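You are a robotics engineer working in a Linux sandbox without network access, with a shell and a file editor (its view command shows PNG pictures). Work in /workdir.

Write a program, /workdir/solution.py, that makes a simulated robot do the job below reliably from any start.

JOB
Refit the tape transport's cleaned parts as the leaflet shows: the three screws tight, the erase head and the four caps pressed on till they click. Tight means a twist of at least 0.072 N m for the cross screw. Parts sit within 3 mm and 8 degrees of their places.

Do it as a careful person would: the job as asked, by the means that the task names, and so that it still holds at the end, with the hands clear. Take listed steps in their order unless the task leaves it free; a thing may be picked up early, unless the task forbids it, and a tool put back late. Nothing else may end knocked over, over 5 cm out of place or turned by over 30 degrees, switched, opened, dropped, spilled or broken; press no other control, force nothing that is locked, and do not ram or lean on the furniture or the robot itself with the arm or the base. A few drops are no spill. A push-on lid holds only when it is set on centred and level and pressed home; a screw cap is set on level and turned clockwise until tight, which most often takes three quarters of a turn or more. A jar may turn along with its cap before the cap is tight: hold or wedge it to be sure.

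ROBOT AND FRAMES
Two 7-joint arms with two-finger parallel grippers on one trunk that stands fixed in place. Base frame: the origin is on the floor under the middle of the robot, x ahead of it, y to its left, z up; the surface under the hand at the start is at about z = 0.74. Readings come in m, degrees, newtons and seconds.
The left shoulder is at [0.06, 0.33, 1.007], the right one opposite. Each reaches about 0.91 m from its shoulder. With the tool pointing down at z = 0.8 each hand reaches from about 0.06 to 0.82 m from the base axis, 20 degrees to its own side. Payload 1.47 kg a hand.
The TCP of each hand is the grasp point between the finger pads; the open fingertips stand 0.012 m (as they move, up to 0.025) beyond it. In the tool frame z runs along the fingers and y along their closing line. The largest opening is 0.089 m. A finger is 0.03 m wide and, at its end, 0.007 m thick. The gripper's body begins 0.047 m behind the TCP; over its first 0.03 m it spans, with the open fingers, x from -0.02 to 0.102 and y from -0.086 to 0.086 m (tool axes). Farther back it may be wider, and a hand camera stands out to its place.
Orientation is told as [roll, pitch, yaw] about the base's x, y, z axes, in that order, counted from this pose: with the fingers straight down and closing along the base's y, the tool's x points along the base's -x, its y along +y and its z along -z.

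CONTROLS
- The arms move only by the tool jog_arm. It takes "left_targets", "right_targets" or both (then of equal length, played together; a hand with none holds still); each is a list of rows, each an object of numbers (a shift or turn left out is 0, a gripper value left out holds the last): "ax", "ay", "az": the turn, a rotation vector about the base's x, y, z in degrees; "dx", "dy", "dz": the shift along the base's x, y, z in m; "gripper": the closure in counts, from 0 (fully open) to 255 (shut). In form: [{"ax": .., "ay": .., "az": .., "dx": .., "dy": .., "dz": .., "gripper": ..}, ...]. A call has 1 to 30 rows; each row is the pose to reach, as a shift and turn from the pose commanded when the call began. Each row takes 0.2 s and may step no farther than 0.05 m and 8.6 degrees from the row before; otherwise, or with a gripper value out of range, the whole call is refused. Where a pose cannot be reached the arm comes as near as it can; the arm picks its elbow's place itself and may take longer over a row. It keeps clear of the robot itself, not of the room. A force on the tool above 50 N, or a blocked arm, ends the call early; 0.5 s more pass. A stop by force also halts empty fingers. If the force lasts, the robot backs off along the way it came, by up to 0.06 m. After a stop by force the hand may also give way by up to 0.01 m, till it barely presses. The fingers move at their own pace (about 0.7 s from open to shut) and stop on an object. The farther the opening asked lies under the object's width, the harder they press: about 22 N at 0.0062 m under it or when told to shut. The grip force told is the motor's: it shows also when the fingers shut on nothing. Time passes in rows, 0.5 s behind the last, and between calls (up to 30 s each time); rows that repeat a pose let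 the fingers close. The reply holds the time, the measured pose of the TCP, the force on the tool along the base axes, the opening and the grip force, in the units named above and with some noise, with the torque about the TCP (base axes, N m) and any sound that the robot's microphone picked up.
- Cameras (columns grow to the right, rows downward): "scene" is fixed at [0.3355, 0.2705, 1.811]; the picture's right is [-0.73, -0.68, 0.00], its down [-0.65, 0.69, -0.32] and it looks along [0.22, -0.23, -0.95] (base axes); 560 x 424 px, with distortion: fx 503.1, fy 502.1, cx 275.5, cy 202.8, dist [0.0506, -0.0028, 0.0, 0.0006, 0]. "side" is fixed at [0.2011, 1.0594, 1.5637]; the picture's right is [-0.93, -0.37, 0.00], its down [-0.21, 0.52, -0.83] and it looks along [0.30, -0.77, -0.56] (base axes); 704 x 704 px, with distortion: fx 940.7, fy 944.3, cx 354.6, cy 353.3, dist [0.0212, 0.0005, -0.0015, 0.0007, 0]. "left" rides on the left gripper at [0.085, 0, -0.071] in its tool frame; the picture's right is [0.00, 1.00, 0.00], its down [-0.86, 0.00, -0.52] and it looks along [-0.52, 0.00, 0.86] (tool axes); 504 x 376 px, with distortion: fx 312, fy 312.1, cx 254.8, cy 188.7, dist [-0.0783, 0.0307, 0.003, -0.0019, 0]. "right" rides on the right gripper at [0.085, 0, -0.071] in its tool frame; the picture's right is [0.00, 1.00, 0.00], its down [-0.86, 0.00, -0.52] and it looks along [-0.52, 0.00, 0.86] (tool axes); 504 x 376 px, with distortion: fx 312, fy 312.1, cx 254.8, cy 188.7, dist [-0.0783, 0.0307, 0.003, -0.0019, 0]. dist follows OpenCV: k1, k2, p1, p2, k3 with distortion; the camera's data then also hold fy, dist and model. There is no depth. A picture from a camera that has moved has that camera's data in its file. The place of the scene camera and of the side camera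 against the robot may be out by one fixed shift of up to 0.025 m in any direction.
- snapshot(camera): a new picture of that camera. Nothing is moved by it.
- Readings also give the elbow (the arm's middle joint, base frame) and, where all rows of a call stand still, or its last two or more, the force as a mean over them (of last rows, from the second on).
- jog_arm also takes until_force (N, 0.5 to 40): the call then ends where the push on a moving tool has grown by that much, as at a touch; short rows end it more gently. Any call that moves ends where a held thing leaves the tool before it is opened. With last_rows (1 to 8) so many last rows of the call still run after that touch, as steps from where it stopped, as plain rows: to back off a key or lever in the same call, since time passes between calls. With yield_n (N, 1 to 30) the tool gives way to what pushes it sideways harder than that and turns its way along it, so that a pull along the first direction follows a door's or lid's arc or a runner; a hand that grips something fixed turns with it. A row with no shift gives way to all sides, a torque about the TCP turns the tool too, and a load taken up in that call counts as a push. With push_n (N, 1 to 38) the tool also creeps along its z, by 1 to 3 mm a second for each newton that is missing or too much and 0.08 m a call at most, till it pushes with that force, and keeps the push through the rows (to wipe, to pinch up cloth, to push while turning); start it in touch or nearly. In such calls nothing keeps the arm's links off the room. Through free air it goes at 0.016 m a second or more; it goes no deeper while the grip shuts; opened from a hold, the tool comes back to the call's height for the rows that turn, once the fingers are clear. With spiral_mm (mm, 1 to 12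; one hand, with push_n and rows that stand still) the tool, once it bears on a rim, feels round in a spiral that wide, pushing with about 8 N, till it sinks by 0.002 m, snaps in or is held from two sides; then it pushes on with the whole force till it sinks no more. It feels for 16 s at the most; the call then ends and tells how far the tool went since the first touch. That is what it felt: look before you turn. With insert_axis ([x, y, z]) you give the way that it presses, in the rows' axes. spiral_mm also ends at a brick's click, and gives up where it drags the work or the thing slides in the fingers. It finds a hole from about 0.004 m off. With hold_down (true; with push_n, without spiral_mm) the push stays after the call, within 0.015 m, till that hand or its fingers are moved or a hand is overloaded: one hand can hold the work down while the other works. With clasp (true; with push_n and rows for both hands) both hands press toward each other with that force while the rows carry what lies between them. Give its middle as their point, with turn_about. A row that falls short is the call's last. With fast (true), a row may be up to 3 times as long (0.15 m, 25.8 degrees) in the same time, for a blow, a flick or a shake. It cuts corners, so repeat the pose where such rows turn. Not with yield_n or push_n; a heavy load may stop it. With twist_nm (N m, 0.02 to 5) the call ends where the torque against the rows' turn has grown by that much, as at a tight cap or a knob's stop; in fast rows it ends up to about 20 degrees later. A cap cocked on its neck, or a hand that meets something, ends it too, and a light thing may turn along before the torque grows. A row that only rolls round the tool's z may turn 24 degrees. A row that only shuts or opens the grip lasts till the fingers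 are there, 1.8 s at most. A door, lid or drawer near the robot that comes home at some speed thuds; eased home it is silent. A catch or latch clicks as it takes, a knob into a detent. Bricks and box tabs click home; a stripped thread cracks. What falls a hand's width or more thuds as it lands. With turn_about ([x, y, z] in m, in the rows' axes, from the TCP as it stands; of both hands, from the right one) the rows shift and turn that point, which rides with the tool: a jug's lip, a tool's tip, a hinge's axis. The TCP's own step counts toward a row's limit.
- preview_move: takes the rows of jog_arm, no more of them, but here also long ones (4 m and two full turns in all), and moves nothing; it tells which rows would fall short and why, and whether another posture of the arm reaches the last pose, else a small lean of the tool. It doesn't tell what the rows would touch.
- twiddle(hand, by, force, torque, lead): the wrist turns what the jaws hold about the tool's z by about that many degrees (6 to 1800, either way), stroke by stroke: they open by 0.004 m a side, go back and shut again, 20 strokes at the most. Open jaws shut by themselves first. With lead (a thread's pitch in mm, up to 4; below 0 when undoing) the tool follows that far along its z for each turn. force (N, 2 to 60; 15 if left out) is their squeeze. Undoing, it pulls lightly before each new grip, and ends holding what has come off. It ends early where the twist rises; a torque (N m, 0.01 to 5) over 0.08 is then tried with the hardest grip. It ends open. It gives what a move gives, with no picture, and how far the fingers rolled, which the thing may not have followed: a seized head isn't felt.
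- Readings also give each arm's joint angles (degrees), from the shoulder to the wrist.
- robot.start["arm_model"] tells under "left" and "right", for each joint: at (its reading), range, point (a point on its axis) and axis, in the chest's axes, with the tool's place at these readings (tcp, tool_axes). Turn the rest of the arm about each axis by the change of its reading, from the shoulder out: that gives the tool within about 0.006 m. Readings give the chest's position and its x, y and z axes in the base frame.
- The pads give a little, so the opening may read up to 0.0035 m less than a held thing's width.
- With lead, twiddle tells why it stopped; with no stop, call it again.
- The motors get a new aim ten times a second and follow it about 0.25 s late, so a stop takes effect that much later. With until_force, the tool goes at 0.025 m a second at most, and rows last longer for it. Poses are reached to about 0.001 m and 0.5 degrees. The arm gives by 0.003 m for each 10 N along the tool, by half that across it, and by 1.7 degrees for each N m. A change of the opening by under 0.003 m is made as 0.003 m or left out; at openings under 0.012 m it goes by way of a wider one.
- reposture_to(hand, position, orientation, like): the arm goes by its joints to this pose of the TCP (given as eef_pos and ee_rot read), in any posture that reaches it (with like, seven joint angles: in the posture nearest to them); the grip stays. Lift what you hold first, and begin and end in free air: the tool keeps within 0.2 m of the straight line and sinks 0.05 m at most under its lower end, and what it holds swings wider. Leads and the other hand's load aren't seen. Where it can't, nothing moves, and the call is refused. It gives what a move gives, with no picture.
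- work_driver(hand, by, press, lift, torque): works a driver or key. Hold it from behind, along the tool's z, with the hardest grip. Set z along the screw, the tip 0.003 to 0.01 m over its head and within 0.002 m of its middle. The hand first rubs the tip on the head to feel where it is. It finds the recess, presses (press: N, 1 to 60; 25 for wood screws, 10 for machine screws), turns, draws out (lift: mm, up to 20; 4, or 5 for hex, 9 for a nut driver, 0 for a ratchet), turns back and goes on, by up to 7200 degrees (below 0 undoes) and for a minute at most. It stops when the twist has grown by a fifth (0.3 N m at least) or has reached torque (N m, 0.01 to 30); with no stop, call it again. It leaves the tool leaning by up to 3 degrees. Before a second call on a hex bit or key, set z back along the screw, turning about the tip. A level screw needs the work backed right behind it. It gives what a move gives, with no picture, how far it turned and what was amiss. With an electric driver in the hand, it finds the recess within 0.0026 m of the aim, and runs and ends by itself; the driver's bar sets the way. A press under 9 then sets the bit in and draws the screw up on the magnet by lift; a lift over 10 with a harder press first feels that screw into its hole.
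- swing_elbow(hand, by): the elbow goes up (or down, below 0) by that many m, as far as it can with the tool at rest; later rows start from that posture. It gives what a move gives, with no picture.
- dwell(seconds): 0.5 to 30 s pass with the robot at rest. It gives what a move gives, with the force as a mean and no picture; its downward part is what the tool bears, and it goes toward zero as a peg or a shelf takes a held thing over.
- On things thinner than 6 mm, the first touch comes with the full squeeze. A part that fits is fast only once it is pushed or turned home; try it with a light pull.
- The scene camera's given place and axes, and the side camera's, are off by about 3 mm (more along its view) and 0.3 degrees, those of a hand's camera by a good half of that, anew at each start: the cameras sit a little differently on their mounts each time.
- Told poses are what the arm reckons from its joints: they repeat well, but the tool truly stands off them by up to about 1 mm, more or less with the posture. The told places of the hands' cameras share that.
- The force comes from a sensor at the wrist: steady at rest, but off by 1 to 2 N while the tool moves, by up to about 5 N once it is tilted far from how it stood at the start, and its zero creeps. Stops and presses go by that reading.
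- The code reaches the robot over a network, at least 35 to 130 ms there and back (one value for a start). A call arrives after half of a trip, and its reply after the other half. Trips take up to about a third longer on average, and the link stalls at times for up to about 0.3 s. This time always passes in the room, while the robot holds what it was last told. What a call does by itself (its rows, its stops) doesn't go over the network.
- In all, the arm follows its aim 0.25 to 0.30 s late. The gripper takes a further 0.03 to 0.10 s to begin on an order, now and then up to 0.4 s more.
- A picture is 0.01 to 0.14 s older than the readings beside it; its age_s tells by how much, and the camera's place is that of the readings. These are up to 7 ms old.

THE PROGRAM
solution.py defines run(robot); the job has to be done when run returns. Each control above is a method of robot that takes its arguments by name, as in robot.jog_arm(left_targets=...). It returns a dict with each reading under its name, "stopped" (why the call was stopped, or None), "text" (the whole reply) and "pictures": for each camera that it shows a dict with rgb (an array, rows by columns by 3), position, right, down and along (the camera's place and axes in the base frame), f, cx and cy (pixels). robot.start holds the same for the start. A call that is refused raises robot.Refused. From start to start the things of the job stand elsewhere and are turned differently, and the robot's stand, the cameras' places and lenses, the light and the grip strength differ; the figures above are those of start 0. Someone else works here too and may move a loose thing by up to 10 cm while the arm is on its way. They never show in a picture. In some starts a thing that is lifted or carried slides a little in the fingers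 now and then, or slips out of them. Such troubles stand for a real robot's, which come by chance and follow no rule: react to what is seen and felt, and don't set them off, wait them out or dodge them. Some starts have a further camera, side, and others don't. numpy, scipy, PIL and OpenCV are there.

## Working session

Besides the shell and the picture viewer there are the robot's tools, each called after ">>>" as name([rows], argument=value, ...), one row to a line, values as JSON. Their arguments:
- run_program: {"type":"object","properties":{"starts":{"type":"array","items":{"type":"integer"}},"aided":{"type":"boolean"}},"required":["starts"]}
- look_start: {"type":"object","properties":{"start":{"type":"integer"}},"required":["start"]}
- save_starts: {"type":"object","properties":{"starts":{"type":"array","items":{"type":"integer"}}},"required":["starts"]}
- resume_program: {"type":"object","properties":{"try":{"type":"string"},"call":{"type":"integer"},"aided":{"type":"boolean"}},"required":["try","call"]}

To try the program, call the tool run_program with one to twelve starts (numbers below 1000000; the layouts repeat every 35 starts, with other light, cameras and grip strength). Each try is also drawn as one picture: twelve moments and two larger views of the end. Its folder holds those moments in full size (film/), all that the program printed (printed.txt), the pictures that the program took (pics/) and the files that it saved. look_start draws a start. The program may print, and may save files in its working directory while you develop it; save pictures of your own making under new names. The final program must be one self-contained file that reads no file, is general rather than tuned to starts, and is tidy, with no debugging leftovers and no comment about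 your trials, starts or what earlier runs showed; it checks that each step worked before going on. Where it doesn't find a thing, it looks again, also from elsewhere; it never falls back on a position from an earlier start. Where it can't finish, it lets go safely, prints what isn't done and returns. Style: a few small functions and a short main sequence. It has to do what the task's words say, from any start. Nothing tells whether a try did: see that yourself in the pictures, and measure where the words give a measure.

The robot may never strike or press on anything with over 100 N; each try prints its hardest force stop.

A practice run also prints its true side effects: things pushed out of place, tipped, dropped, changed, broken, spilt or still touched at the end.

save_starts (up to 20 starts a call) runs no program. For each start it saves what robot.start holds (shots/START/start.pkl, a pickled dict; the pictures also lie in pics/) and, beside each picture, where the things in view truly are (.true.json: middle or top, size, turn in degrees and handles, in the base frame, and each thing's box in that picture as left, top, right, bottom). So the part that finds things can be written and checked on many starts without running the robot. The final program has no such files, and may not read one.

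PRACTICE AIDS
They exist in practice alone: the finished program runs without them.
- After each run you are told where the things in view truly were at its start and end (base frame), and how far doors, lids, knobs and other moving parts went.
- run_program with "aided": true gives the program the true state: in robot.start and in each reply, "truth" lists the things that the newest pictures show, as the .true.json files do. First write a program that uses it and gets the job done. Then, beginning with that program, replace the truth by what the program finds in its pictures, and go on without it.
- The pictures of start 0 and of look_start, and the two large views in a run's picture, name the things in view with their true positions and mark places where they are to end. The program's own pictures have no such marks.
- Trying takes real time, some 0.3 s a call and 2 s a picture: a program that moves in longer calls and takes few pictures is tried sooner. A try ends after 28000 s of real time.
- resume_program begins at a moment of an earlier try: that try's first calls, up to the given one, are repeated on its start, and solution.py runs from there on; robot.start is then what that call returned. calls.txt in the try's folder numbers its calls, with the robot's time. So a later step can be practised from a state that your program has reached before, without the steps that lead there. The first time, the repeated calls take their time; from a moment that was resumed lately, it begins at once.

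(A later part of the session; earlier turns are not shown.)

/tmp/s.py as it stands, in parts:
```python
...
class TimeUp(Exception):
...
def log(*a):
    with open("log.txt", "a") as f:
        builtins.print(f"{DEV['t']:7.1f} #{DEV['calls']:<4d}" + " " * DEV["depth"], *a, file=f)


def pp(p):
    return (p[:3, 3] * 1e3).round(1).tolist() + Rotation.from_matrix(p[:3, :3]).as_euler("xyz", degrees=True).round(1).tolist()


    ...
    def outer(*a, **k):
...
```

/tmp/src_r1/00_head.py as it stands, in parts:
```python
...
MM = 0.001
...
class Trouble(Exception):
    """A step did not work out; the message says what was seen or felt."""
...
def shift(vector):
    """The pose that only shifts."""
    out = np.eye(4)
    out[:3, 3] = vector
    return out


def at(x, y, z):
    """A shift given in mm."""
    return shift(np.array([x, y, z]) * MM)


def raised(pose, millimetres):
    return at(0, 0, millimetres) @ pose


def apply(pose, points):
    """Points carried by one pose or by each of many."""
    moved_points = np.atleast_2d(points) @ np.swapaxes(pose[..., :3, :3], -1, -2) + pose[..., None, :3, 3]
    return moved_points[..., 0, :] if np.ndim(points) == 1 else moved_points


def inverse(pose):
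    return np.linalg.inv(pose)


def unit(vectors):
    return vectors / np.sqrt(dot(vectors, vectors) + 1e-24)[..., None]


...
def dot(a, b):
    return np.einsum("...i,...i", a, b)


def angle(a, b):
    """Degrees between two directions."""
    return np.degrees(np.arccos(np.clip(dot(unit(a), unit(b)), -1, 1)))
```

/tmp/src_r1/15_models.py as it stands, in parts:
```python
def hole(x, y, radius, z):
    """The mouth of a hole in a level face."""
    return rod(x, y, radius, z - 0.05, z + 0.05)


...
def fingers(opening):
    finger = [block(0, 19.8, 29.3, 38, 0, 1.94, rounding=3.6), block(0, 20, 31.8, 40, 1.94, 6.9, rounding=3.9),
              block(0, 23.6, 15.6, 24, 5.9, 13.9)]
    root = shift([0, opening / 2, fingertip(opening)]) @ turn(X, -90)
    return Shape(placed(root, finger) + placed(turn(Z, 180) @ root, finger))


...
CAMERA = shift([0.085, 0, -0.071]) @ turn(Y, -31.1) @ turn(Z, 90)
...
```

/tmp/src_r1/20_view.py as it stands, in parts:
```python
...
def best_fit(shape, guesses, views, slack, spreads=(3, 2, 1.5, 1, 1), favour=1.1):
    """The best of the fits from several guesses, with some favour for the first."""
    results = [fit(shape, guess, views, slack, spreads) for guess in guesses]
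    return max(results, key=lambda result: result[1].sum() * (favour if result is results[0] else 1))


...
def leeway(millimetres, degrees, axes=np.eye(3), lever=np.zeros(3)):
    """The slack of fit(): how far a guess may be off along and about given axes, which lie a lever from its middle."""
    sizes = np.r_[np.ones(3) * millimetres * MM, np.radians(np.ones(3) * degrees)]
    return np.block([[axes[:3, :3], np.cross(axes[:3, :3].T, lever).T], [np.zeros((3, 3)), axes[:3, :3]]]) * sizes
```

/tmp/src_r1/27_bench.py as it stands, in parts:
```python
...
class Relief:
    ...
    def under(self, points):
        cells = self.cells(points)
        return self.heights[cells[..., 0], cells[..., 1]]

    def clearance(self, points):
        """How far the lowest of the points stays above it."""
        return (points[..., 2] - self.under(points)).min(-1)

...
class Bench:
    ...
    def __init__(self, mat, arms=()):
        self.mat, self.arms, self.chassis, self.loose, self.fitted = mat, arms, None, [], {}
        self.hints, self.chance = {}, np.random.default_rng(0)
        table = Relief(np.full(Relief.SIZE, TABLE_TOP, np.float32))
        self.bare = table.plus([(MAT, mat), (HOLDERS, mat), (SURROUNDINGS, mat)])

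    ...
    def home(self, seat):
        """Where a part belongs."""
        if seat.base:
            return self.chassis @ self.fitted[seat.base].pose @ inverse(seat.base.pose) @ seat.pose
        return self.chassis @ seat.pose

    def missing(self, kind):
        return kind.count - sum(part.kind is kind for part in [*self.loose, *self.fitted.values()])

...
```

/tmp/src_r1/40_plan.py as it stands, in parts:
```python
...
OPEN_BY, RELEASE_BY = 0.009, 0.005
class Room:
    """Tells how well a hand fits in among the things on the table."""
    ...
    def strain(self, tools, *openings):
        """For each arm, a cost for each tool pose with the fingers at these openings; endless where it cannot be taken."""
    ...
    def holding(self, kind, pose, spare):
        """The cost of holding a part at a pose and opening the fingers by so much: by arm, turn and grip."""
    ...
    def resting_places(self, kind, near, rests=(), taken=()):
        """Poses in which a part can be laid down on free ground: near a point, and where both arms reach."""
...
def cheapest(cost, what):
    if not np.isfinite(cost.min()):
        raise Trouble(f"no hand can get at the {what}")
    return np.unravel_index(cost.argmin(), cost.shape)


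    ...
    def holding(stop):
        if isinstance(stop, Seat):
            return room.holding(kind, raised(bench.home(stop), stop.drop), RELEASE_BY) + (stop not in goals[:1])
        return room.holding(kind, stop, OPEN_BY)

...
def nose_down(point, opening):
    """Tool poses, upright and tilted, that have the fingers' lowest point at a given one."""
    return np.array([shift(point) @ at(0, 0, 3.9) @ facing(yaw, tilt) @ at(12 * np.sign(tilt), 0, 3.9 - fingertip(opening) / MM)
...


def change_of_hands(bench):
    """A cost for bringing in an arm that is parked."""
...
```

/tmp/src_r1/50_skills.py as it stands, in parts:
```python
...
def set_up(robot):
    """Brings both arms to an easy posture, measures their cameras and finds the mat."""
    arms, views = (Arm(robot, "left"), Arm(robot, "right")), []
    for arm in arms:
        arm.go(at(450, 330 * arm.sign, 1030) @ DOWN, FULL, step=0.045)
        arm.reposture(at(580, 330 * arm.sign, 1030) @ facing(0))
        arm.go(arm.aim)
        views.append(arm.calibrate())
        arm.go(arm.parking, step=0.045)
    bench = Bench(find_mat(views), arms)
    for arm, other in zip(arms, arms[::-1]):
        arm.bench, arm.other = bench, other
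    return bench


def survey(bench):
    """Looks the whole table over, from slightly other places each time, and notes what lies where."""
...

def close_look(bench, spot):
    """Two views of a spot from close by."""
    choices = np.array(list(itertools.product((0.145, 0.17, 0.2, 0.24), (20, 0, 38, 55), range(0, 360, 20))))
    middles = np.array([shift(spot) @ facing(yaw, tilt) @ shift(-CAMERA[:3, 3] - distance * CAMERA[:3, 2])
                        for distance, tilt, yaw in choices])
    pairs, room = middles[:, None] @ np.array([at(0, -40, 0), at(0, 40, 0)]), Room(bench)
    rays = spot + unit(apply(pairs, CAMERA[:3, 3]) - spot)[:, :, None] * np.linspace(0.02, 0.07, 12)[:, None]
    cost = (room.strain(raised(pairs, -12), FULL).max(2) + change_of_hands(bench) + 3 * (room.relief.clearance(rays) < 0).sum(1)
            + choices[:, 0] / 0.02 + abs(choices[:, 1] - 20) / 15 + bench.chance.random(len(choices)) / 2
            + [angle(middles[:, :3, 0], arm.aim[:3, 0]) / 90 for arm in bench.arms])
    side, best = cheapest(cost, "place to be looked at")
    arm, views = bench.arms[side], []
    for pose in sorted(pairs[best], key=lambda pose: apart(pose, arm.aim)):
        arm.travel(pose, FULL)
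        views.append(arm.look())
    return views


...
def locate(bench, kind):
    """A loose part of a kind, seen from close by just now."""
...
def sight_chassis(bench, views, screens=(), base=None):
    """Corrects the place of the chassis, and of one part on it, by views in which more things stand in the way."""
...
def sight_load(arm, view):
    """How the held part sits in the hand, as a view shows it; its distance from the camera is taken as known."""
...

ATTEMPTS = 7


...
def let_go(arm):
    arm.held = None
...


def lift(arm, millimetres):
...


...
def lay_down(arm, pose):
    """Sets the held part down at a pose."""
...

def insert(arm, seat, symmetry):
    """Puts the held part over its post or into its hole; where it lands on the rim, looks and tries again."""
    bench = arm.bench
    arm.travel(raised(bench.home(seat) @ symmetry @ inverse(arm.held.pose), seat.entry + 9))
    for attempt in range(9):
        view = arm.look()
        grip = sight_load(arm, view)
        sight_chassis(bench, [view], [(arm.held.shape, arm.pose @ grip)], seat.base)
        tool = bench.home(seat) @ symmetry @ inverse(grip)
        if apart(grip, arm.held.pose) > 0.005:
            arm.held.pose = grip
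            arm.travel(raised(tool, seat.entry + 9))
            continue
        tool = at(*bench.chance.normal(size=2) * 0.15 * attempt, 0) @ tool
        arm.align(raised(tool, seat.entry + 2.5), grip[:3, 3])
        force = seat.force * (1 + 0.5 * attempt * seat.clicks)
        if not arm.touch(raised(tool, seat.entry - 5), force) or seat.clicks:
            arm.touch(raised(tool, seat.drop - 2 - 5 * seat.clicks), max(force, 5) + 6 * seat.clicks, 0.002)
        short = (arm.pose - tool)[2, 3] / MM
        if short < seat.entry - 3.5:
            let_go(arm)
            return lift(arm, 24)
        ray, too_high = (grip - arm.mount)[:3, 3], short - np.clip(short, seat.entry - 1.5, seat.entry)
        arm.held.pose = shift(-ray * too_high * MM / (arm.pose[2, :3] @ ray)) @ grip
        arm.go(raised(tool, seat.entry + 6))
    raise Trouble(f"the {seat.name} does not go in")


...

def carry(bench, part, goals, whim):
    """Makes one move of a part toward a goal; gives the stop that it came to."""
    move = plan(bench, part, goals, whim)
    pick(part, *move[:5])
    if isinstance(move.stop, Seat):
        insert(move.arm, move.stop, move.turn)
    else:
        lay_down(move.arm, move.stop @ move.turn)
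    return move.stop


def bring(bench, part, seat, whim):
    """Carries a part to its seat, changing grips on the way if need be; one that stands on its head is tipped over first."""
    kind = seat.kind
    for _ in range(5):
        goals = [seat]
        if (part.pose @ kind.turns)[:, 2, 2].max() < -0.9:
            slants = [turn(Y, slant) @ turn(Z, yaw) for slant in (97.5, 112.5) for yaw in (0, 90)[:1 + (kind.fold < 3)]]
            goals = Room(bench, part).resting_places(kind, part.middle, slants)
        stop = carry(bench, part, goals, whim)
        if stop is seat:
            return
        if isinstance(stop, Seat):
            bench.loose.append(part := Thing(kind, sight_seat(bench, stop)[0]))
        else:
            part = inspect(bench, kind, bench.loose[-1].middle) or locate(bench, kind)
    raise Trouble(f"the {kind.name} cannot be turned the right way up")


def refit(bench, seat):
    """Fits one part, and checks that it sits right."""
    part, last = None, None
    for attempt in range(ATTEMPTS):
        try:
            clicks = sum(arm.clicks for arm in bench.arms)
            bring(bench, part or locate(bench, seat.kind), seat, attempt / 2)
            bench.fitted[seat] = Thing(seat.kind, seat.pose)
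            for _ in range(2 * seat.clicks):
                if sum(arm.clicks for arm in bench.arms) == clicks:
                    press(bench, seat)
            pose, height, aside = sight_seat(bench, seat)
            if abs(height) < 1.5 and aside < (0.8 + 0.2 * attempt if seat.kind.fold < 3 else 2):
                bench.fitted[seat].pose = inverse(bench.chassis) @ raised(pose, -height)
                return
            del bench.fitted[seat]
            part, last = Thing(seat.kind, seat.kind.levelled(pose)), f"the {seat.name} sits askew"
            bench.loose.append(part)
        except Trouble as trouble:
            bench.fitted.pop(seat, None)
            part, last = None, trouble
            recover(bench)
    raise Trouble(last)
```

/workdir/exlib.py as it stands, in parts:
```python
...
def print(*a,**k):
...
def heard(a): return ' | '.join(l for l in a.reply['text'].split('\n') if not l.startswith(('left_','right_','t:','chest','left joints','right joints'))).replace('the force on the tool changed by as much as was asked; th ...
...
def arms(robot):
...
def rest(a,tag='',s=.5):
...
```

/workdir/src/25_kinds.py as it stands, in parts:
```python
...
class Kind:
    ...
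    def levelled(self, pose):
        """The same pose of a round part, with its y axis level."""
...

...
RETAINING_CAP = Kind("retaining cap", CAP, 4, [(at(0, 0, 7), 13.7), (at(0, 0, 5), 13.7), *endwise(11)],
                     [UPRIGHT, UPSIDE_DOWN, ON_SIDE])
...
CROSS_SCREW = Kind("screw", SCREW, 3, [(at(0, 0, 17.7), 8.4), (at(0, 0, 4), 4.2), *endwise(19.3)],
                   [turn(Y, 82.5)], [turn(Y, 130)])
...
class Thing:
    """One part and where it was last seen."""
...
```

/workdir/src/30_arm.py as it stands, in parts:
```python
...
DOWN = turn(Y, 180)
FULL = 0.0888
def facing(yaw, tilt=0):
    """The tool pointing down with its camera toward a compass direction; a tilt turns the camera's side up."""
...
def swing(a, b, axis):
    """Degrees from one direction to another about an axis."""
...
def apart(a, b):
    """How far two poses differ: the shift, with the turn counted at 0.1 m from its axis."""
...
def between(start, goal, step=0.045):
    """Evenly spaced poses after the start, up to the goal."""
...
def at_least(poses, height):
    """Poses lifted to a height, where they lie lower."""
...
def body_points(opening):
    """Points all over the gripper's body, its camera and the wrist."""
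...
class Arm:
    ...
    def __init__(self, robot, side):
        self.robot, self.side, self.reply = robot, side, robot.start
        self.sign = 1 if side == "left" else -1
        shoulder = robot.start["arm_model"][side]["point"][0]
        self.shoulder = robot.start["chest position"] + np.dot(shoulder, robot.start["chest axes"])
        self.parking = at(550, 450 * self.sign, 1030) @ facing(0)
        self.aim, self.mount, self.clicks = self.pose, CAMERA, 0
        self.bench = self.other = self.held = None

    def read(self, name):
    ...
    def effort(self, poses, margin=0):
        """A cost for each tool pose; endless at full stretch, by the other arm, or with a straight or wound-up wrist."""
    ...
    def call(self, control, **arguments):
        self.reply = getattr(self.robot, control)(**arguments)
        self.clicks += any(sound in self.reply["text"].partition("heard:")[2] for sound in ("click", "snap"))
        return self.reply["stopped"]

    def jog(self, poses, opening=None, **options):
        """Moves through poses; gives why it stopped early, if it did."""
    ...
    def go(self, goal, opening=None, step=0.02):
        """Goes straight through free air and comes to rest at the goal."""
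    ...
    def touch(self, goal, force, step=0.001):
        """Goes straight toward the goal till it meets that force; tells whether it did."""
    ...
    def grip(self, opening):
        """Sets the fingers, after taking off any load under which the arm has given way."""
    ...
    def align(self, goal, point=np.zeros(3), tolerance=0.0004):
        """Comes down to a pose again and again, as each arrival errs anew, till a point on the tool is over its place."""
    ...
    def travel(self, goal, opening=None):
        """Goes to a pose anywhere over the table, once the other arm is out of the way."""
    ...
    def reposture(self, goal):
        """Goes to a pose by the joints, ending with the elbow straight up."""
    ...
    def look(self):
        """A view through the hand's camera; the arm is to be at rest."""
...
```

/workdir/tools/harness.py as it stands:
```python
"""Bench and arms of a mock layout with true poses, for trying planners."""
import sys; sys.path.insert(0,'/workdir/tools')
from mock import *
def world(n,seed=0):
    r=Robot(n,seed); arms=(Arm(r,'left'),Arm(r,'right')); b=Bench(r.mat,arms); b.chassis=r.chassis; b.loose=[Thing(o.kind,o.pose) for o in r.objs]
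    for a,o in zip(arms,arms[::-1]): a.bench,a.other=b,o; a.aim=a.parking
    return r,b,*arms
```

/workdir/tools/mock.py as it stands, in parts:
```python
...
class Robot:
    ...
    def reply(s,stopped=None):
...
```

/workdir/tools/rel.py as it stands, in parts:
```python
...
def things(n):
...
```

```bash
cd /workdir; python - <<'E'
def sub(f,a,b):
    s=open(f).read(); assert s.count(a)==1,(f,a,s.count(a)); open(f,'w').write(s.replace(a,b))
S='src/50_skills.py'
sub(S,'''        arm.go(at(450, 330 * arm.sign, 1030) @ DOWN, FULL, step=0.045)
        arm.reposture(at(580, 330 * arm.sign, 1030) @ facing(0))
        arm.go(arm.aim)
''','''        arm.reposture(at(560, 330 * arm.sign, 1030) @ facing(0))
        arm.go(arm.aim, FULL)
''')
sub(S,'''def close_look(bench, spot):
    """Two views of a spot from close by."""''','''def close_look(bench, spot, whim=0.5):
    """Two views of a spot from close by; the whim is how much chance has a say in their choice."""''')
sub(S,"bench.chance.random(len(choices)) / 2","whim * bench.chance.random(len(choices))")
s=open(S).read()
a=s.index('def insert(arm, seat, symmetry):'); b=s.index('def carry(bench, part, goals, whim):'); c=s.index('def refit(bench, seat):')
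new1='''def feel_in(arm, tool, seat):
    """Lowers the held part onto its seat; where it lands on the rim, tries the likeliest place not yet tried."""
    foot, across, rim = arm.held.pose[:3, 3], unit(tool[:3, 1] * [1, 1, 0]), seat.entry
    places = arm.bench.chance.standard_t(5, (500, 2)) * MM @ [1.1 * np.cross(across, Z), 0.6 * across]
    neighbours = np.linalg.norm(places[:, None] - places, axis=2) < seat.play * MM
    odds, goal = np.ones(len(places)), tool
    for _ in range(14):
        arm.align(raised(goal, rim + 2.5), foot)
        mouth = raised(goal, seat.entry - 4)
        arm.jog(between(arm.aim, mouth, MM) + between(mouth, raised(goal, seat.drop - seat.force / 2), 2 * MM), until_force=seat.force)
        error = apply(arm.pose, foot) - apply(tool, foot)
        log("probe", error)  # dev
        if error[2] / MM < seat.entry - (3 if seat.clicks else min(seat.entry / 2, 6)):
            return
        rim = np.clip(error[2] / MM, rim, seat.entry + 6)
        odds[np.linalg.norm((places - error)[:, :2], axis=1) < seat.play * MM] *= 0.2
        goal = shift(places[(neighbours @ odds).argmax()]) @ tool
    raise Trouble(f"the {seat.name} does not go in")


def push_home(arm):
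    """Pushes straight down, harder and harder, till a click is heard. The arm gives outward, so it aims a little inward."""
    lever = arm.pose[:3, 3] - arm.shoulder
    way = lever * [1, 1, 0] * lever[2] / dot(lever[:2], lever[:2]) - Z
    for force in PUSHES:
        if not arm.bench.clicked:
            arm.touch(shift(way * (force + 14) * MM) @ arm.aim, force, 0.002)


def insert(arm, seat, symmetry):
    """Puts the held part over its post or into its hole."""
    bench = arm.bench
    for _ in range(2):
        arm.travel(raised(bench.home(seat) @ symmetry @ inverse(arm.held.pose), seat.entry + 9))
        view, before = arm.look(), arm.held.pose
        arm.held.pose = sight_load(arm, view)
        sight_chassis(bench, [view], [(arm.held.shape, arm.pose @ arm.held.pose)], seat.base)
        if apart(arm.held.pose, before) < 0.005:
            break
    bench.clicked = False
    feel_in(arm, bench.home(seat) @ symmetry @ inverse(arm.held.pose), seat)
    swivel = (bench.chassis @ seat.pose - bench.home(seat))[:3, 3] * [1, 1, 0]
    if np.linalg.norm(swivel) > 0.0009:
        arm.touch(shift(swivel + 0.6 * MM * unit(swivel)) @ arm.aim, 4)
    if seat.clicks:
        push_home(arm)
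    let_go(arm)
    lift(arm, 24)


def press(bench, seat):
    """Presses on a part with the shut fingers."""
    tools = nose_down(apply(bench.home(seat), seat.kind.shape.corners[:, 2].max() * Z), 0)
    turning = [angle(tools[:, :3, 0], arm.aim[:3, 0]) / 90 for arm in bench.arms]
    side, best = cheapest(Room(bench).strain(raised(tools, -1), 0) + change_of_hands(bench) + turning, seat.name)
    arm, tool = bench.arms[side], tools[best]
    arm.travel(raised(tool, seat.entry + 8))
    arm.grip(0)
    arm.touch(tool, 5, 0.002)
    push_home(arm)
    arm.go(raised(tool, 24), step=0.012)


def sight_seat(bench, seat):
    """The pose of the part that was put on a seat."""
    shape, play = seat.kind.shape, 2 if seat.base else 0.3
    for whim in (0.5, 5):
        views = close_look(bench, apply(bench.home(seat), shape.middle), whim)
        sight_chassis(bench, views, base=seat.base)
        for view in views:
            view.screens += [(part.shape, bench.chassis @ part.pose) for other, part in bench.fitted.items() if other is not seat]
        guesses = [raised(bench.home(seat), height) for height in np.arange(0, 1 if seat.base else seat.entry, 3)]
        slack = leeway((0.6, 0.6, 0.6 if seat.base else 2), (play, play, 3))
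        pose, agreement = best_fit(shape, guesses, views, slack, (3, 2, 1.5, 1, 1, 0.8)[bool(seat.base):])
        if agreement.mean() > 0.32:
            return pose
    raise Trouble(f"the {seat.name} is not on its seat")


def recover(bench):
    """After a trouble: backs off, and lays down what is held."""
    for arm in bench.arms:
        if arm.held and arm.width < 0.002:
            arm.held = None
        if arm.aim[2, 3] < 0.87:
            arm.go(at_least(arm.aim, 0.87), step=0.012)
        if arm.held:
            room, kind = Room(bench), arm.held.kind
            poses = np.array(room.resting_places(kind, arm.aim[:3, 3], kind.rests + [facing(0) @ arm.held.pose]))[:, None] @ kind.turns
            cost = room.strain(raised(poses @ inverse(arm.held.pose), 2), arm.width + RELEASE_BY)[bench.arms.index(arm)]
            cost += 9 * (np.min([abs(poses[..., 2, :3] - rest[2, :3]).sum(-1) for rest in kind.rests], axis=0) > 0.1)
            lay_down(arm, poses[cheapest(cost, "table")])


'''
new2='''def misfit(bench, seat, tolerance):
    """Checks a part that was put on its seat, pressing it till it clicks if it should; gives it back if it sits wrong."""
    bench.fitted[seat] = part = Thing(seat.kind, seat.pose)
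    for tries_left in range(2 * seat.clicks, -1, -1):
        if seat.clicks and bench.clicked:
            return None
        pose = sight_seat(bench, seat)
        if tries_left:
            press(bench, seat)
    marks = part.shape.middle + np.outer([-0.017, 0.017] if seat.kind.fold < 3 else [0], X)
    errors = (apply(pose, marks) - apply(bench.home(seat), marks)) / MM
    height, aside = errors[:, 2].mean(), np.hypot(*errors[:, :2].T).max()
    log("height", height, "aside", aside)  # dev
    if height < 1.8 and aside < (tolerance if seat.kind.fold < 3 else 2):
        part.pose = inverse(bench.chassis) @ raised(pose, -height)
        return None
    del bench.fitted[seat]
    bench.loose.append(Thing(seat.kind, seat.kind.levelled(pose)))
    return bench.loose[-1]


def refit(bench, seat):
    """Fits one part, with new tries where something goes wrong."""
    part, last = None, f"the {seat.name} sits askew"
    for attempt in range(ATTEMPTS):
        try:
            bring(bench, part or locate(bench, seat.kind), seat, attempt / 2)
            if not (part := misfit(bench, seat, 0.8 + 0.2 * attempt)):
                return
        except Trouble as trouble:
            bench.fitted.pop(seat, None)
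            part, last = None, trouble
            recover(bench)
            if attempt % 2 or bench.missing(seat.kind):
                survey(bench)
    raise Trouble(last)
'''
mid=s[b:c].replace("Thing(kind, sight_seat(bench, stop)[0])","Thing(kind, sight_seat(bench, stop))")
open(S,'w').write(s[:a]+new1+mid+new2)
sub(S,'ATTEMPTS = 7\n','ATTEMPTS, PUSHES = 7, (16, 26, 36)\n')
sub('src/30_arm.py','''        self.clicks += any(sound in self.reply["text"].partition("heard:")[2] for sound in ("click", "snap"))
''','''        if self.bench and any(sound in self.reply["text"].partition("heard:")[2] for sound in ("click", "snap")):
            self.bench.clicked = True
''')
sub('src/30_arm.py','self.aim, self.mount, self.clicks = self.pose, CAMERA, 0','self.aim, self.mount = self.pose, CAMERA')
sub('src/27_bench.py','self.hints, self.chance = {}, np.random.default_rng(0)','self.hints, self.clicked, self.chance = {}, False, np.random.default_rng(0)')
E
sleep 200; grep -c . /tmp/plans_a.txt; grep FAIL /tmp/plans_a.txt | cut -c1-900
```

```text
31
25 l [0. 0.] 18s audiohe r8>7 l60>22; leftdru r0>0 l68>15; rightdr FAIL(no hand can get at the screw) start [inf inf] end [0.1 0.2]; erasehe r22>45f r8>8 l68>22; supplyc r0>0; idlerca r30>30; take-up r23>23; pinchca r7>8
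26 r [0. 0.] 30s audiohe r0>0 l60>22; leftdru r0>0 r68>15; rightdr r0>0 l68>15; erasehe r52>38 r7>7; supplyc FAIL(no hand can get at the retaining cap) start [inf inf] end [0.9 0.2]; idlerca FAIL(no hand can get at the retaining cap) start [inf 0.5] end [0.6 0.3]; take-up r0>0; pinchca r60>8f r0>0 l68>22
27 r [-40.   0.] 18s audiohe r45>38; leftdru l0>0 l68>15; rightdr r68>15; erasehe r8>7 r60>30; supplyc r60>8f FAIL(no hand can get at the retaining cap) start [inf 0.2] end [0.2 0.1]; idlerca r0>0; take-up r0>0; pinchca r7>7
```

```bash
cd /workdir; sleep 45; tail -4 /tmp/plans_a.txt | cut -c1-400; sed -n 1,75p tools/mock.py
```

```text
31 r [-75. -35.] 14s aside guide roller; audiohe r8>8 r60>22; leftdru FAIL(no hand can get at the screw) start [inf inf] end [0.5 0.3]; rightdr l0>0 r60>22; erasehe r7>7; supplyc r22>22; idlerca r7>7; take-up r0>0; pinchca r7>7
32 r [-20.   0.] 8s audiohe l0>0 r60>22; leftdru l0>0 l68>15; rightdr r68>15; erasehe r68>22; supplyc r0>0; idlerca r0>0; take-up r0>0; pinchca r0>0
33 l [0. 0.] 15s audiohe l52>30; leftdru r0>0 l68>15; rightdr l0>0 r68>15; erasehe r0>0 r52>38; supplyc r0>0; idlerca r0>0; take-up l0>0; pinchca r7>7
34 l [0. 0.] 9s audiohe l60>22s l0>0; leftdru FAIL(no hand can get at the screw) start [inf inf] end [0.1 0.1]; rightdr l0>0 l68>15; erasehe l30>60; supplyc r0>0; idlerca r0>0; take-up r0>0; pinchca r8>8
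"""Offline stand-in for the robot: kinematics, a crude renderer and trivial contact rules (for finding program errors only)."""
import warnings; warnings.simplefilter("ignore")
import sys,os,time,pickle,traceback
sys.path.insert(0,'/workdir/tools')
from dev import *
from rel import things
M=env(); globals().update({k:v for k,v in M.items() if k[0]!='_' and k not in('np','cv2','side','run')})
MATC=np.array([.80,1,.72])*80
def rgb(t): gm=np.exp(np.log(88)+t[2]); return np.array([gm*np.exp(t[0]-.11),gm,gm*np.exp(t[1]-.28)])-8
COL={c:rgb(m) for c,(m,_) in TINTS.items()}; COL[0]=rgb((.19,.03,.2)); COL['mat']=rgb((0,0,0)); COL['wood']=rgb(WOOD); COL['hole']=np.array([15.,15,15])
class Refused(Exception): pass
class Obj:
    def __init__(s,kind,pose): s.kind,s.shape,s.pose,s.seat,s.turned,s.clicked=kind,kind.shape,pose,None,0,False
class Robot:
    Refused=Refused
    def __init__(s,n,seed=0):
        s.rng=np.random.default_rng(seed+n); T=things(n%35); s.t=0; s.calls=0; s.pics=0; s.notes=[]
        st=pickle.load(open(f'/workdir/shots/{n%35}/start.pkl','rb')); s.cam=st['pictures']['left']; s.start=dict(st)
        w=sorted([t['centre'] for t in T if 'washer' in t['name']],key=lambda c:c[1]); c=[t for t in T if 'chassis' in t['name']][0]
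        cand=[shift([w[0][0]+.011,w[0][1]-dy,MAT_TOP]) for dy in(.19,.25)]
        s.mat=cand[0] if len(w)>1 and abs(w[1][1]-w[0][1]-.06)<.01 else min(cand,key=lambda m:abs(m[1,3]-c['centre'][1]))
        s.chassis=shift([*c['centre'][:2],PLATE_TOP])@turn(Z,c['yaw']); s.bare=Bench(s.mat).bare; s.objs=[Obj(SCREWDRIVER,s.mat@RAILS)]
        for t in T:
            k=[k for k in LOOSE_KINDS if k.name in t['name']]
            if k: s.put(k[0],t['centre'],t['yaw'],turn(Y,90*round(t['tilt']/90)))
        for k in LOOSE_KINDS:
            while sum(o.kind is k for o in s.objs)<k.count:
                p=s.mat[:3,3]+np.r_[s.rng.uniform(-.25,.12),s.rng.uniform(-.44,.48),0]; r=s.relief().widened(22)
                if r.under(p)-s.bare.widened(-22).under(p)<.001: s.put(k,p,s.rng.uniform(0,360),k.rests[s.rng.integers(len(k.rests))])
        s.arm={a:Arm(s,a) for a in('left','right')}; s.pose={a:s.arm[a].pose for a in s.arm}; s.cmd=dict(s.pose); s.w={a:FULL for a in s.arm}; s.held={a:None for a in s.arm}
        s.mount={a:CAMERA@moved(np.eye(4),s.rng.normal(size=6)*[.001,.001,.001,.002,.002,.002]) for a in s.arm}; s.sound=''
        px=np.indices((376,504)).reshape(2,-1)[::-1].T.astype(float); c=s.cam
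        f=cv2.undistortPoints(px[:,None],np.array([[c['f'],0,c['cx']],[0,c['fy'],c['cy']],[0,0,1]]),c['dist'])[:,0]; s.rays=np.float32(np.c_[f,np.ones(len(f))].reshape(376,504,3))
        s.chassis0=s.chassis.copy()
    def put(s,k,c,yaw,rest): s.objs.append(Obj(k,laid(k.shape,rest,np.array([[c[0],c[1],yaw,0,0]]),s.bare)[0]))
    def note(s,x):
        if not s.notes or s.notes[-1]!=x: s.notes.append(x); print(f'   MOCK t={s.t:.0f}',x,flush=True)
    def relief(s,but=()): return s.bare.plus([(CHASSIS,s.chassis)]+[(o.shape,o.pose) for o in s.objs if o not in but])
    def reply(s,stopped=None):
        r=dict(stopped=stopped,t=round(s.t,1),text=s.sound); s.sound=''; s.calls+=1
        for a,p in s.pose.items():
            r[a+'_eef_pos']=p[:3,3].round(4); r[a+'_ee_rot']=Rotation.from_matrix((p@DOWN)[:3,:3]).as_euler('xyz',degrees=True).round(1); r[a+'_width']=round(s.w[a],4)
            r[a+'_joint angles']=s.arm[a].joints(p)[0].round(1); r[a+'_contact_force']=np.zeros(3); r[a+'_wrist_torque']=np.zeros(3); r[a+'_finger_force']=0
        return r
    def dwell(s,seconds): s.t+=seconds; return s.reply()
    def snapshot(s,camera):
        s.pics+=1; s.t+=.1; P=s.pose[camera]@s.mount[camera]; v=View(dict(s.cam,rgb=np.zeros((376,504,3),np.uint8)),P); R=s.rays@np.float32(P[:3,:3].T)
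        depth=(TABLE_TOP-P[2,3])/np.minimum(R[...,2],-1e-3); img=np.empty((376,504,3),np.float32); img[:]=COL['wood']
        items=[(MAT,s.mat),(HOLDERS,s.mat),(CHASSIS,s.chassis)]+[(o.shape,o.pose) for o in s.objs]+[(f(round(s.w[a],4)),s.pose[a]) for a in s.arm for f in(fingers,palm)]
        for shape,pose in items:
            back=inverse(pose); eye=apply(back,v.eye); ends=[*shape.starts[1:],len(shape.offsets)]
            for sol,a,b in zip(shape.solids,shape.starts,ends):
                C=apply(pose,np.vstack([sol[0][0],sol[1][0]])); d=(C-v.eye)@P[:3,2]
                if d.max()<.01: continue
                u=v.project(C); x0,y0,x1,y1=(0,0,504,376) if d.min()<.02 or shape.radius>.1 and np.ptp(C,axis=0).max()>.1 else np.clip([*(u.min(0)-3),*(u.max(0)+4)],0,[504,376,504,376]).astype(int)
                if x1<=x0 or y1<=y0: continue
                N=np.float32(shape.normals[a:b]@back[:3,:3]); room=np.float32(shape.offsets[a:b]-shape.normals[a:b]@eye); den=R[y0:y1,x0:x1]@N.T; t=room/(den+1e-12)
                tin=np.where(den<0,t,-9); f=tin.argmax(-1); tin=tin.max(-1); hit=(tin<np.where(den>0,t,9).min(-1))&(tin>.01)&(tin<depth[y0:y1,x0:x1])
                thin=np.linalg.norm(sol[0][0][-1]-sol[1][0][0])<.0002 and not sol[0][1]
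                col=np.array([COL['hole'] if thin else COL['mat'] if shape is MAT else COL[BLACK]*.6 if len(shape.solids)==6 and shape.radius>.02 and not c and shape is not DRUM else COL[c] for _,c in sol])*(.55+.45*np.clip(N@[.15,.1,1],0,1)+.08*N[:,0])[:,None]
                depth[y0:y1,x0:x1][hit]=tin[hit]; img[y0:y1,x0:x1][hit]=col[f[hit]]
        img=cv2.GaussianBlur(img,(0,0),.7)+s.rng.normal(size=img.shape)*1.5
        return dict(s.reply(),pictures={camera:dict(s.cam,rgb=np.uint8(np.clip(img,0,255)))})
    def reposture_to(s,hand,position,orientation,like):
        p=shift(position); p[:3,:3]=Rotation.from_euler('xyz',orientation,degrees=True).as_matrix(); s.pose[hand]=s.cmd[hand]=p@DOWN; s.t+=3; return s.reply()
    def seat_of(s,o):
        best=None
        for seat in [DRUM_SEAT,AUDIO_SEAT,*SCREW_SEATS,*LATER_SEATS]:
            h=s.chassis@seat.pose; p=o.pose
            if seat.kind is not o.kind or any(x.seat is seat for x in s.objs if x is not o): continue
            if p[2,2]<0 and len(o.kind.turns)>o.kind.fold: p=p@o.kind.turns[1]
            d=np.linalg.norm((p-h)[:2,3])
            if d<.008 and p[2,2]>.99: best=seat,h,d,(p-h)[2,3]
        return best
    def blocked(s,a,ground,last):
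```

```bash
cd /workdir; cat > /tmp/t2.py <<'E'
import sys; sys.path.insert(0,'/workdir/tools')
from harness import *
for n,kind in ((25,CROSS_SCREW),(31,CROSS_SCREW),(34,CROSS_SCREW),(26,RETAINING_CAP),(27,RETAINING_CAP)):
    r,b,L,R=world(n)
    print(n,'mat',pp(b.mat)[:2],'chassis',pp(b.chassis))
    for p in [t for t in b.loose if t.kind is kind]:
        room=Room(b,p); near=sorted([(round(np.linalg.norm(t.middle-p.middle)*1e3),t.kind.name) for t in b.loose if t is not p])[:2]
        print('  ',pp(p.pose),'rel',(apply(inverse(b.mat),p.middle)*1e3).round(),room.holding(kind,p.pose,OPEN_BY).min((1,2)).round(1),room.holding(kind,p.pose,OPEN_BY/2).min((1,2)).round(1),near)
E
python /tmp/t2.py
```

```text
25 mat [674.0, -10.0] chassis [604.0, -12.0, 779.5, 0.0, 0.0, 31.0]
   [415.2, -271.8, 742.1, -0.0, 82.5, -3.3] rel [-249. -262.   -5.] [inf 0.4] [inf 0.4] [(160, 'screwdriver'), (187, 'erase head')]
   [713.7, -347.9, 750.0, -0.0, 82.5, 81.3] rel [  41. -328.    3.] [inf 0.5] [inf 0.5] [(76, 'retaining cap'), (78, 'retaining cap')]
   [486.1, 53.9, 742.1, 0.0, 82.5, -145.1] rel [-196.   58.   -5.] [inf inf] [inf inf] [(96, 'guide roller'), (156, 'guide roller')]
31 mat [674.0, -60.0] chassis [713.0, -60.0, 779.5, 0.0, 0.0, -90.0]
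   [794.2, -216.9, 750.0, 0.0, 82.5, -147.5] rel [ 112. -162.    3.] [inf 0.9] [inf 0.8] [(55, 'retaining cap'), (90, 'audio head')]
   [785.6, 139.4, 750.0, 0.0, 82.5, 75.6] rel [114. 209.   3.] [inf inf] [inf inf] [(65, 'head drum'), (126, 'thrust washer')]
   [423.5, 280.8, 742.1, -0.0, 82.5, -37.1] rel [-243.  335.   -5.] [0.4 inf] [0.4 inf] [(95, 'guide roller'), (112, 'guide roller')]
34 mat [624.0, 40.0] chassis [578.0, -25.0, 779.5, 0.0, 0.0, -6.0]
   [546.1, 332.0, 750.0, -0.0, 82.5, -42.9] rel [-71. 285.   3.] [0.3 inf] [0.3 inf] [(70, 'thrust washer'), (87, 'guide roller')]
   [697.6, 81.4, 750.0, 0.0, 82.5, -12.9] rel [83. 39.  3.] [inf inf] [inf inf] [(69, 'pinch roller'), (88, 'idler wheel')]
   [687.2, 524.6, 742.1, 0.0, 82.5, -32.1] rel [ 71. 480.  -5.] [0.4 inf] [0.4 inf] [(100, 'head drum'), (204, 'take-up reel')]
26 mat [624.0, -60.0] chassis [644.0, -64.0, 779.5, 0.0, 0.0, 95.0]
   [790.0, -58.0, 751.0, -180.0, 0.0, -132.0] rel [166.   2.  -2.] [inf inf] [inf inf] [(177, 'retaining cap'), (222, 'supply reel')]
   [768.2, -228.6, 753.1, 82.0, 90.0, 0.0] rel [ 145. -174.    5.] [inf 0.5] [inf 0.5] [(75, 'screw'), (129, 'retaining cap')]
   [660.0, -303.0, 748.0, 0.0, 0.0, -69.0] rel [  36. -243.    6.] [inf 0.2] [inf 0.2] [(54, 'screw'), (66, 'erase head')]
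   [793.0, -410.0, 751.0, -180.0, 0.0, -97.0] rel [ 169. -350.   -2.] [inf 0.5] [inf 0.6] [(156, 'screw'), (171, 'retaining cap')]
27 mat [624.0, -60.0] chassis [663.0, -60.0, 779.5, 0.0, 0.0, -90.0]
   [793.0, -264.0, 751.0, 180.0, 0.0, -16.0] rel [ 169. -204.   -2.] [inf 0.5] [inf 0.6] [(69, 'retaining cap'), (141, 'screw')]
   [725.0, -272.0, 748.0, 0.0, 0.0, 86.0] rel [ 101. -212.    6.] [inf 0.3] [inf 0.3] [(69, 'retaining cap'), (75, 'screw')]
   [689.0, -361.0, 748.0, 0.0, 0.0, 74.0] rel [  65. -301.    6.] [inf 0.2] [inf 0.2] [(96, 'retaining cap'), (101, 'audio head')]
   [626.0, -203.0, 748.0, 0.0, 0.0, -163.0] rel [   2. -143.    6.] [5.1 0.2] [4.  0.2] [(57, 'screw'), (121, 'retaining cap')]
```

```bash
cd /workdir; cat > /tmp/t3.py <<'E'
import sys; sys.path.insert(0,'/workdir/tools')
from harness import *
r,b,L,R=world(26); kind=RETAINING_CAP
p=[t for t in b.loose if t.kind is kind][0]; room=Room(b,p)
grips,widths,own=kind.grips
tools=((p.pose@kind.turns)[:,None]@inverse(grips)).reshape(-1,4,4); W=np.tile(widths,len(kind.turns))
tilt,skew=angle(tools[:,:3,2],-Z),abs(angle(tools[:,:3,1],Z)-90)
ok=(tilt<68)&(skew<25); e1=R.effort(tools,1); e2=R.effort(at_least(tools,.865),1)
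print(ok.sum(),(ok&np.isfinite(e1)).sum(),(ok&np.isfinite(e1+e2)).sum())
i=np.flatnonzero(ok&np.isfinite(e1+e2))
for k in i[np.argsort(tilt[i])][:400:12]:
    jaws=np.vstack([fingers(o).edge_points for o in (W[k],W[k]+.009)]); 
    print(round(tilt[k]),round(swing(X,tools[k,:3,2]*[1,1,0],Z)),pp(inverse(p.pose)@tools[k])[:3],round(room.snug.clearance(apply(tools[k],jaws))*1e3,1),round(room.ample.clearance(apply(tools[k],body_points(W[k]+.009)))*1e3,1))
print([ (t['name'],t['centre'],t['tilt'],t['size']) for t in things(26) if 'cap' in t['name']])
E
python /tmp/t3.py
```

```text
7296 1124 1074
15 48 [17.0, 0.0, -10.2] -13.9 -27.5
15 3 [8.4, 8.4, -10.5] -5.7 -60.9
22 33 [8.5, 2.3, -14.2] -14.8 -35.7
22 3 [10.0, 10.0, -10.8] -6.2 -28.6
22 18 [7.6, 4.4, -14.2] -24.4 -26.9
22 3 [3.8, 3.8, -5.9] -22.2 -49.3
22 -12 [7.1, 12.2, -10.8] -12.4 -4.8
22 -12 [2.7, 4.6, -7.9] -30.8 -11.0
23 3 [4.9, 4.9, -9.6] -15.0 -27.9
23 3 [10.0, 10.0, -8.8] -8.2 -16.1
23 63 [6.6, -1.8, -11.6] -5.3 -15.1
23 -12 [4.4, 7.6, -16.2] -17.2 -38.7
23 -12 [4.4, 7.6, -14.2] -19.2 -40.7
23 63 [5.2, -1.4, -7.9] -10.4 -17.0
23 48 [-3.0, 0.0, -17.0] -26.8 -37.8
30 48 [16.0, 0.0, -6.8] -18.0 -54.6
30 3 [8.1, 8.1, -12.9] -4.8 -35.9
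30 63 [3.8, -1.0, -13.8] -11.2 -26.0
30 -12 [0.1, 0.1, -19.2] -28.7 -28.8
30 3 [11.3, 11.3, -6.8] -10.4 -33.0
30 33 [3.8, 1.0, -15.8] -24.2 -54.0
30 33 [8.7, 2.3, -10.6] -18.9 -59.2
30 3 [8.1, 8.1, -14.9] -2.8 -33.9
30 -27 [0.0, 0.1, -17.2] -28.2 -17.7
30 48 [9.0, 0.0, -10.6] -10.1 -8.5
30 33 [10.1, 2.7, -11.2] -14.8 -7.9
30 -12 [5.7, 9.9, -14.9] -13.3 1.0
30 3 [14.8, 14.8, -7.2] -15.8 -6.6
30 63 [6.7, -1.8, -7.1] -10.1 -11.9
30 63 [20.2, -5.4, -5.2] -19.8 -13.8
30 63 [10.1, -2.7, -13.2] -4.0 -5.9
38 63 [21.6, -5.8, -4.4] -20.2 -50.1
38 -12 [4.2, 7.4, -4.1] -29.4 -79.5
38 63 [3.2, -0.9, -17.0] -8.3 -37.5
[('retaining cap', [0.79, -0.058, 0.745], 180, [0.014, 0.014, 0.011]), ('retaining cap', [0.769, -0.234, 0.747], 86, [0.014, 0.014, 0.011]), ('retaining cap', [0.66, -0.303, 0.753], 0, [0.014, 0.014, 0.011]), ('retaining cap', [0.793, -0.41, 0.745], 180, [0.014, 0.014, 0.011])]
```

```bash
cd /workdir; cat >> /tmp/t3.py <<'E'
print()
rows=[]
for k in i:
    for sp in (.009,.0045):
        jaws=np.vstack([fingers(o).edge_points for o in (W[k],W[k]+sp)]); J=apply(tools[k],jaws); B=apply(tools[k],body_points(W[k]+sp))
        cj=J[:,2]-room.snug.under(J); cb=B[:,2]-room.ample.under(B)
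        rows.append((min(cj.min(),cb.min()),round(tilt[k]),round(swing(X,tools[k,:3,2]*[1,1,0],Z)),sp,round(cj.min()*1e3,1),(apply(inverse(b.mat),J[cj.argmin()])*1e3).round(),round(cb.min()*1e3,1),(apply(inverse(b.mat),B[cb.argmin()])*1e3).round()))
for r_ in sorted(rows,key=lambda r:-r[0])[:14]: print(r_[1:])
E
python /tmp/t3.py | tail -14
```

```text
(38, 78, 0.0045, np.float64(2.1), array([178.,   0.,  -6.]), np.float64(-0.8), array([107., -16.,  31.]))
(30, 3, 0.009, np.float64(-2.8), array([167.,  25.,  10.]), np.float64(0.9), array([220.,  26., 111.]))
(30, 3, 0.0045, np.float64(-2.8), array([167.,  24.,  10.]), np.float64(0.9), array([220.,  26., 111.]))
(38, 78, 0.0045, np.float64(0.1), array([178.,   0.,  -8.]), np.float64(-2.8), array([107., -16.,  29.]))
(38, 78, 0.009, np.float64(2.1), array([176.,   0.,  -6.]), np.float64(-4.0), array([110., -21.,  28.]))
(30, 63, 0.009, np.float64(-2.3), array([169., -12., -10.]), np.float64(-4.2), array([103., -12.,  27.]))
(30, 63, 0.0045, np.float64(-2.3), array([171., -13., -10.]), np.float64(-4.2), array([104., -13.,  27.]))
(30, 48, 0.0045, np.float64(-2.3), array([167., -14., -10.]), np.float64(-4.2), array([103.,   4.,  27.]))
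(38, 78, 0.0045, np.float64(-1.8), array([177.,  -3., -10.]), np.float64(-4.7), array([106., -19.,  27.]))
(30, 3, 0.009, np.float64(-4.8), array([167.,  25.,   8.]), np.float64(-1.1), array([220.,  26., 109.]))
(30, 3, 0.0045, np.float64(-4.8), array([167.,  24.,   8.]), np.float64(-1.1), array([220.,  26., 109.]))
(30, 48, 0.009, np.float64(-4.9), array([141.,   2.,  -5.]), np.float64(-4.2), array([101.,   5.,  27.]))
(45, 78, 0.0045, np.float64(2.2), array([177.,  -1.,  -6.]), np.float64(-5.0), array([106., -20.,  27.]))
(30, 63, 0.009, np.float64(-4.0), array([170., -12., -12.]), np.float64(-5.9), array([103., -11.,  26.]))
```

>>> look_start(start=26)

```text
t: 0.0
left_eef_pos: [0.365, 0.1419, 1.0957]
left_ee_rot: [0.0, 0.0, 0.0]
left_contact_force: [0.0, 0.0, 0.0]
left_wrist_torque: [0.0, 0.0, 0.0]
left_width: 0.0888
left_finger_force: 0.2
left_joint angles: [61.2, -25.4, -22.6, 118.1, -9.5, 85.6, -138.7]
left_elbow: [0.0378, 0.411, 1.293]
right_eef_pos: [0.4262, -0.18, 1.0225]
right_ee_rot: [0.0, 0.0, 0.1]
right_contact_force: [0.0, 0.0, 0.0]
right_wrist_torque: [0.0, 0.0, 0.0]
right_width: 0.0888
right_finger_force: 0.0
right_joint angles: [81.8, -26.8, -49.8, 123.3, -20.8, 75.7, -139.4]
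right_elbow: [0.0851, -0.4358, 1.2839]
chest position: [-0.0001, 0.0001, 1.0069]
chest axes: [[1.0, 0.0004, 0.0], [-0.0004, 1.0, 0.0], [0.0, 0.0, 1.0]]
pictures: runs/027_start26/pics/000_scene.png, runs/027_start26/pics/000_right.png, runs/027_start26/pics/000_left.png, runs/027_start26/pics/000_side.png
```

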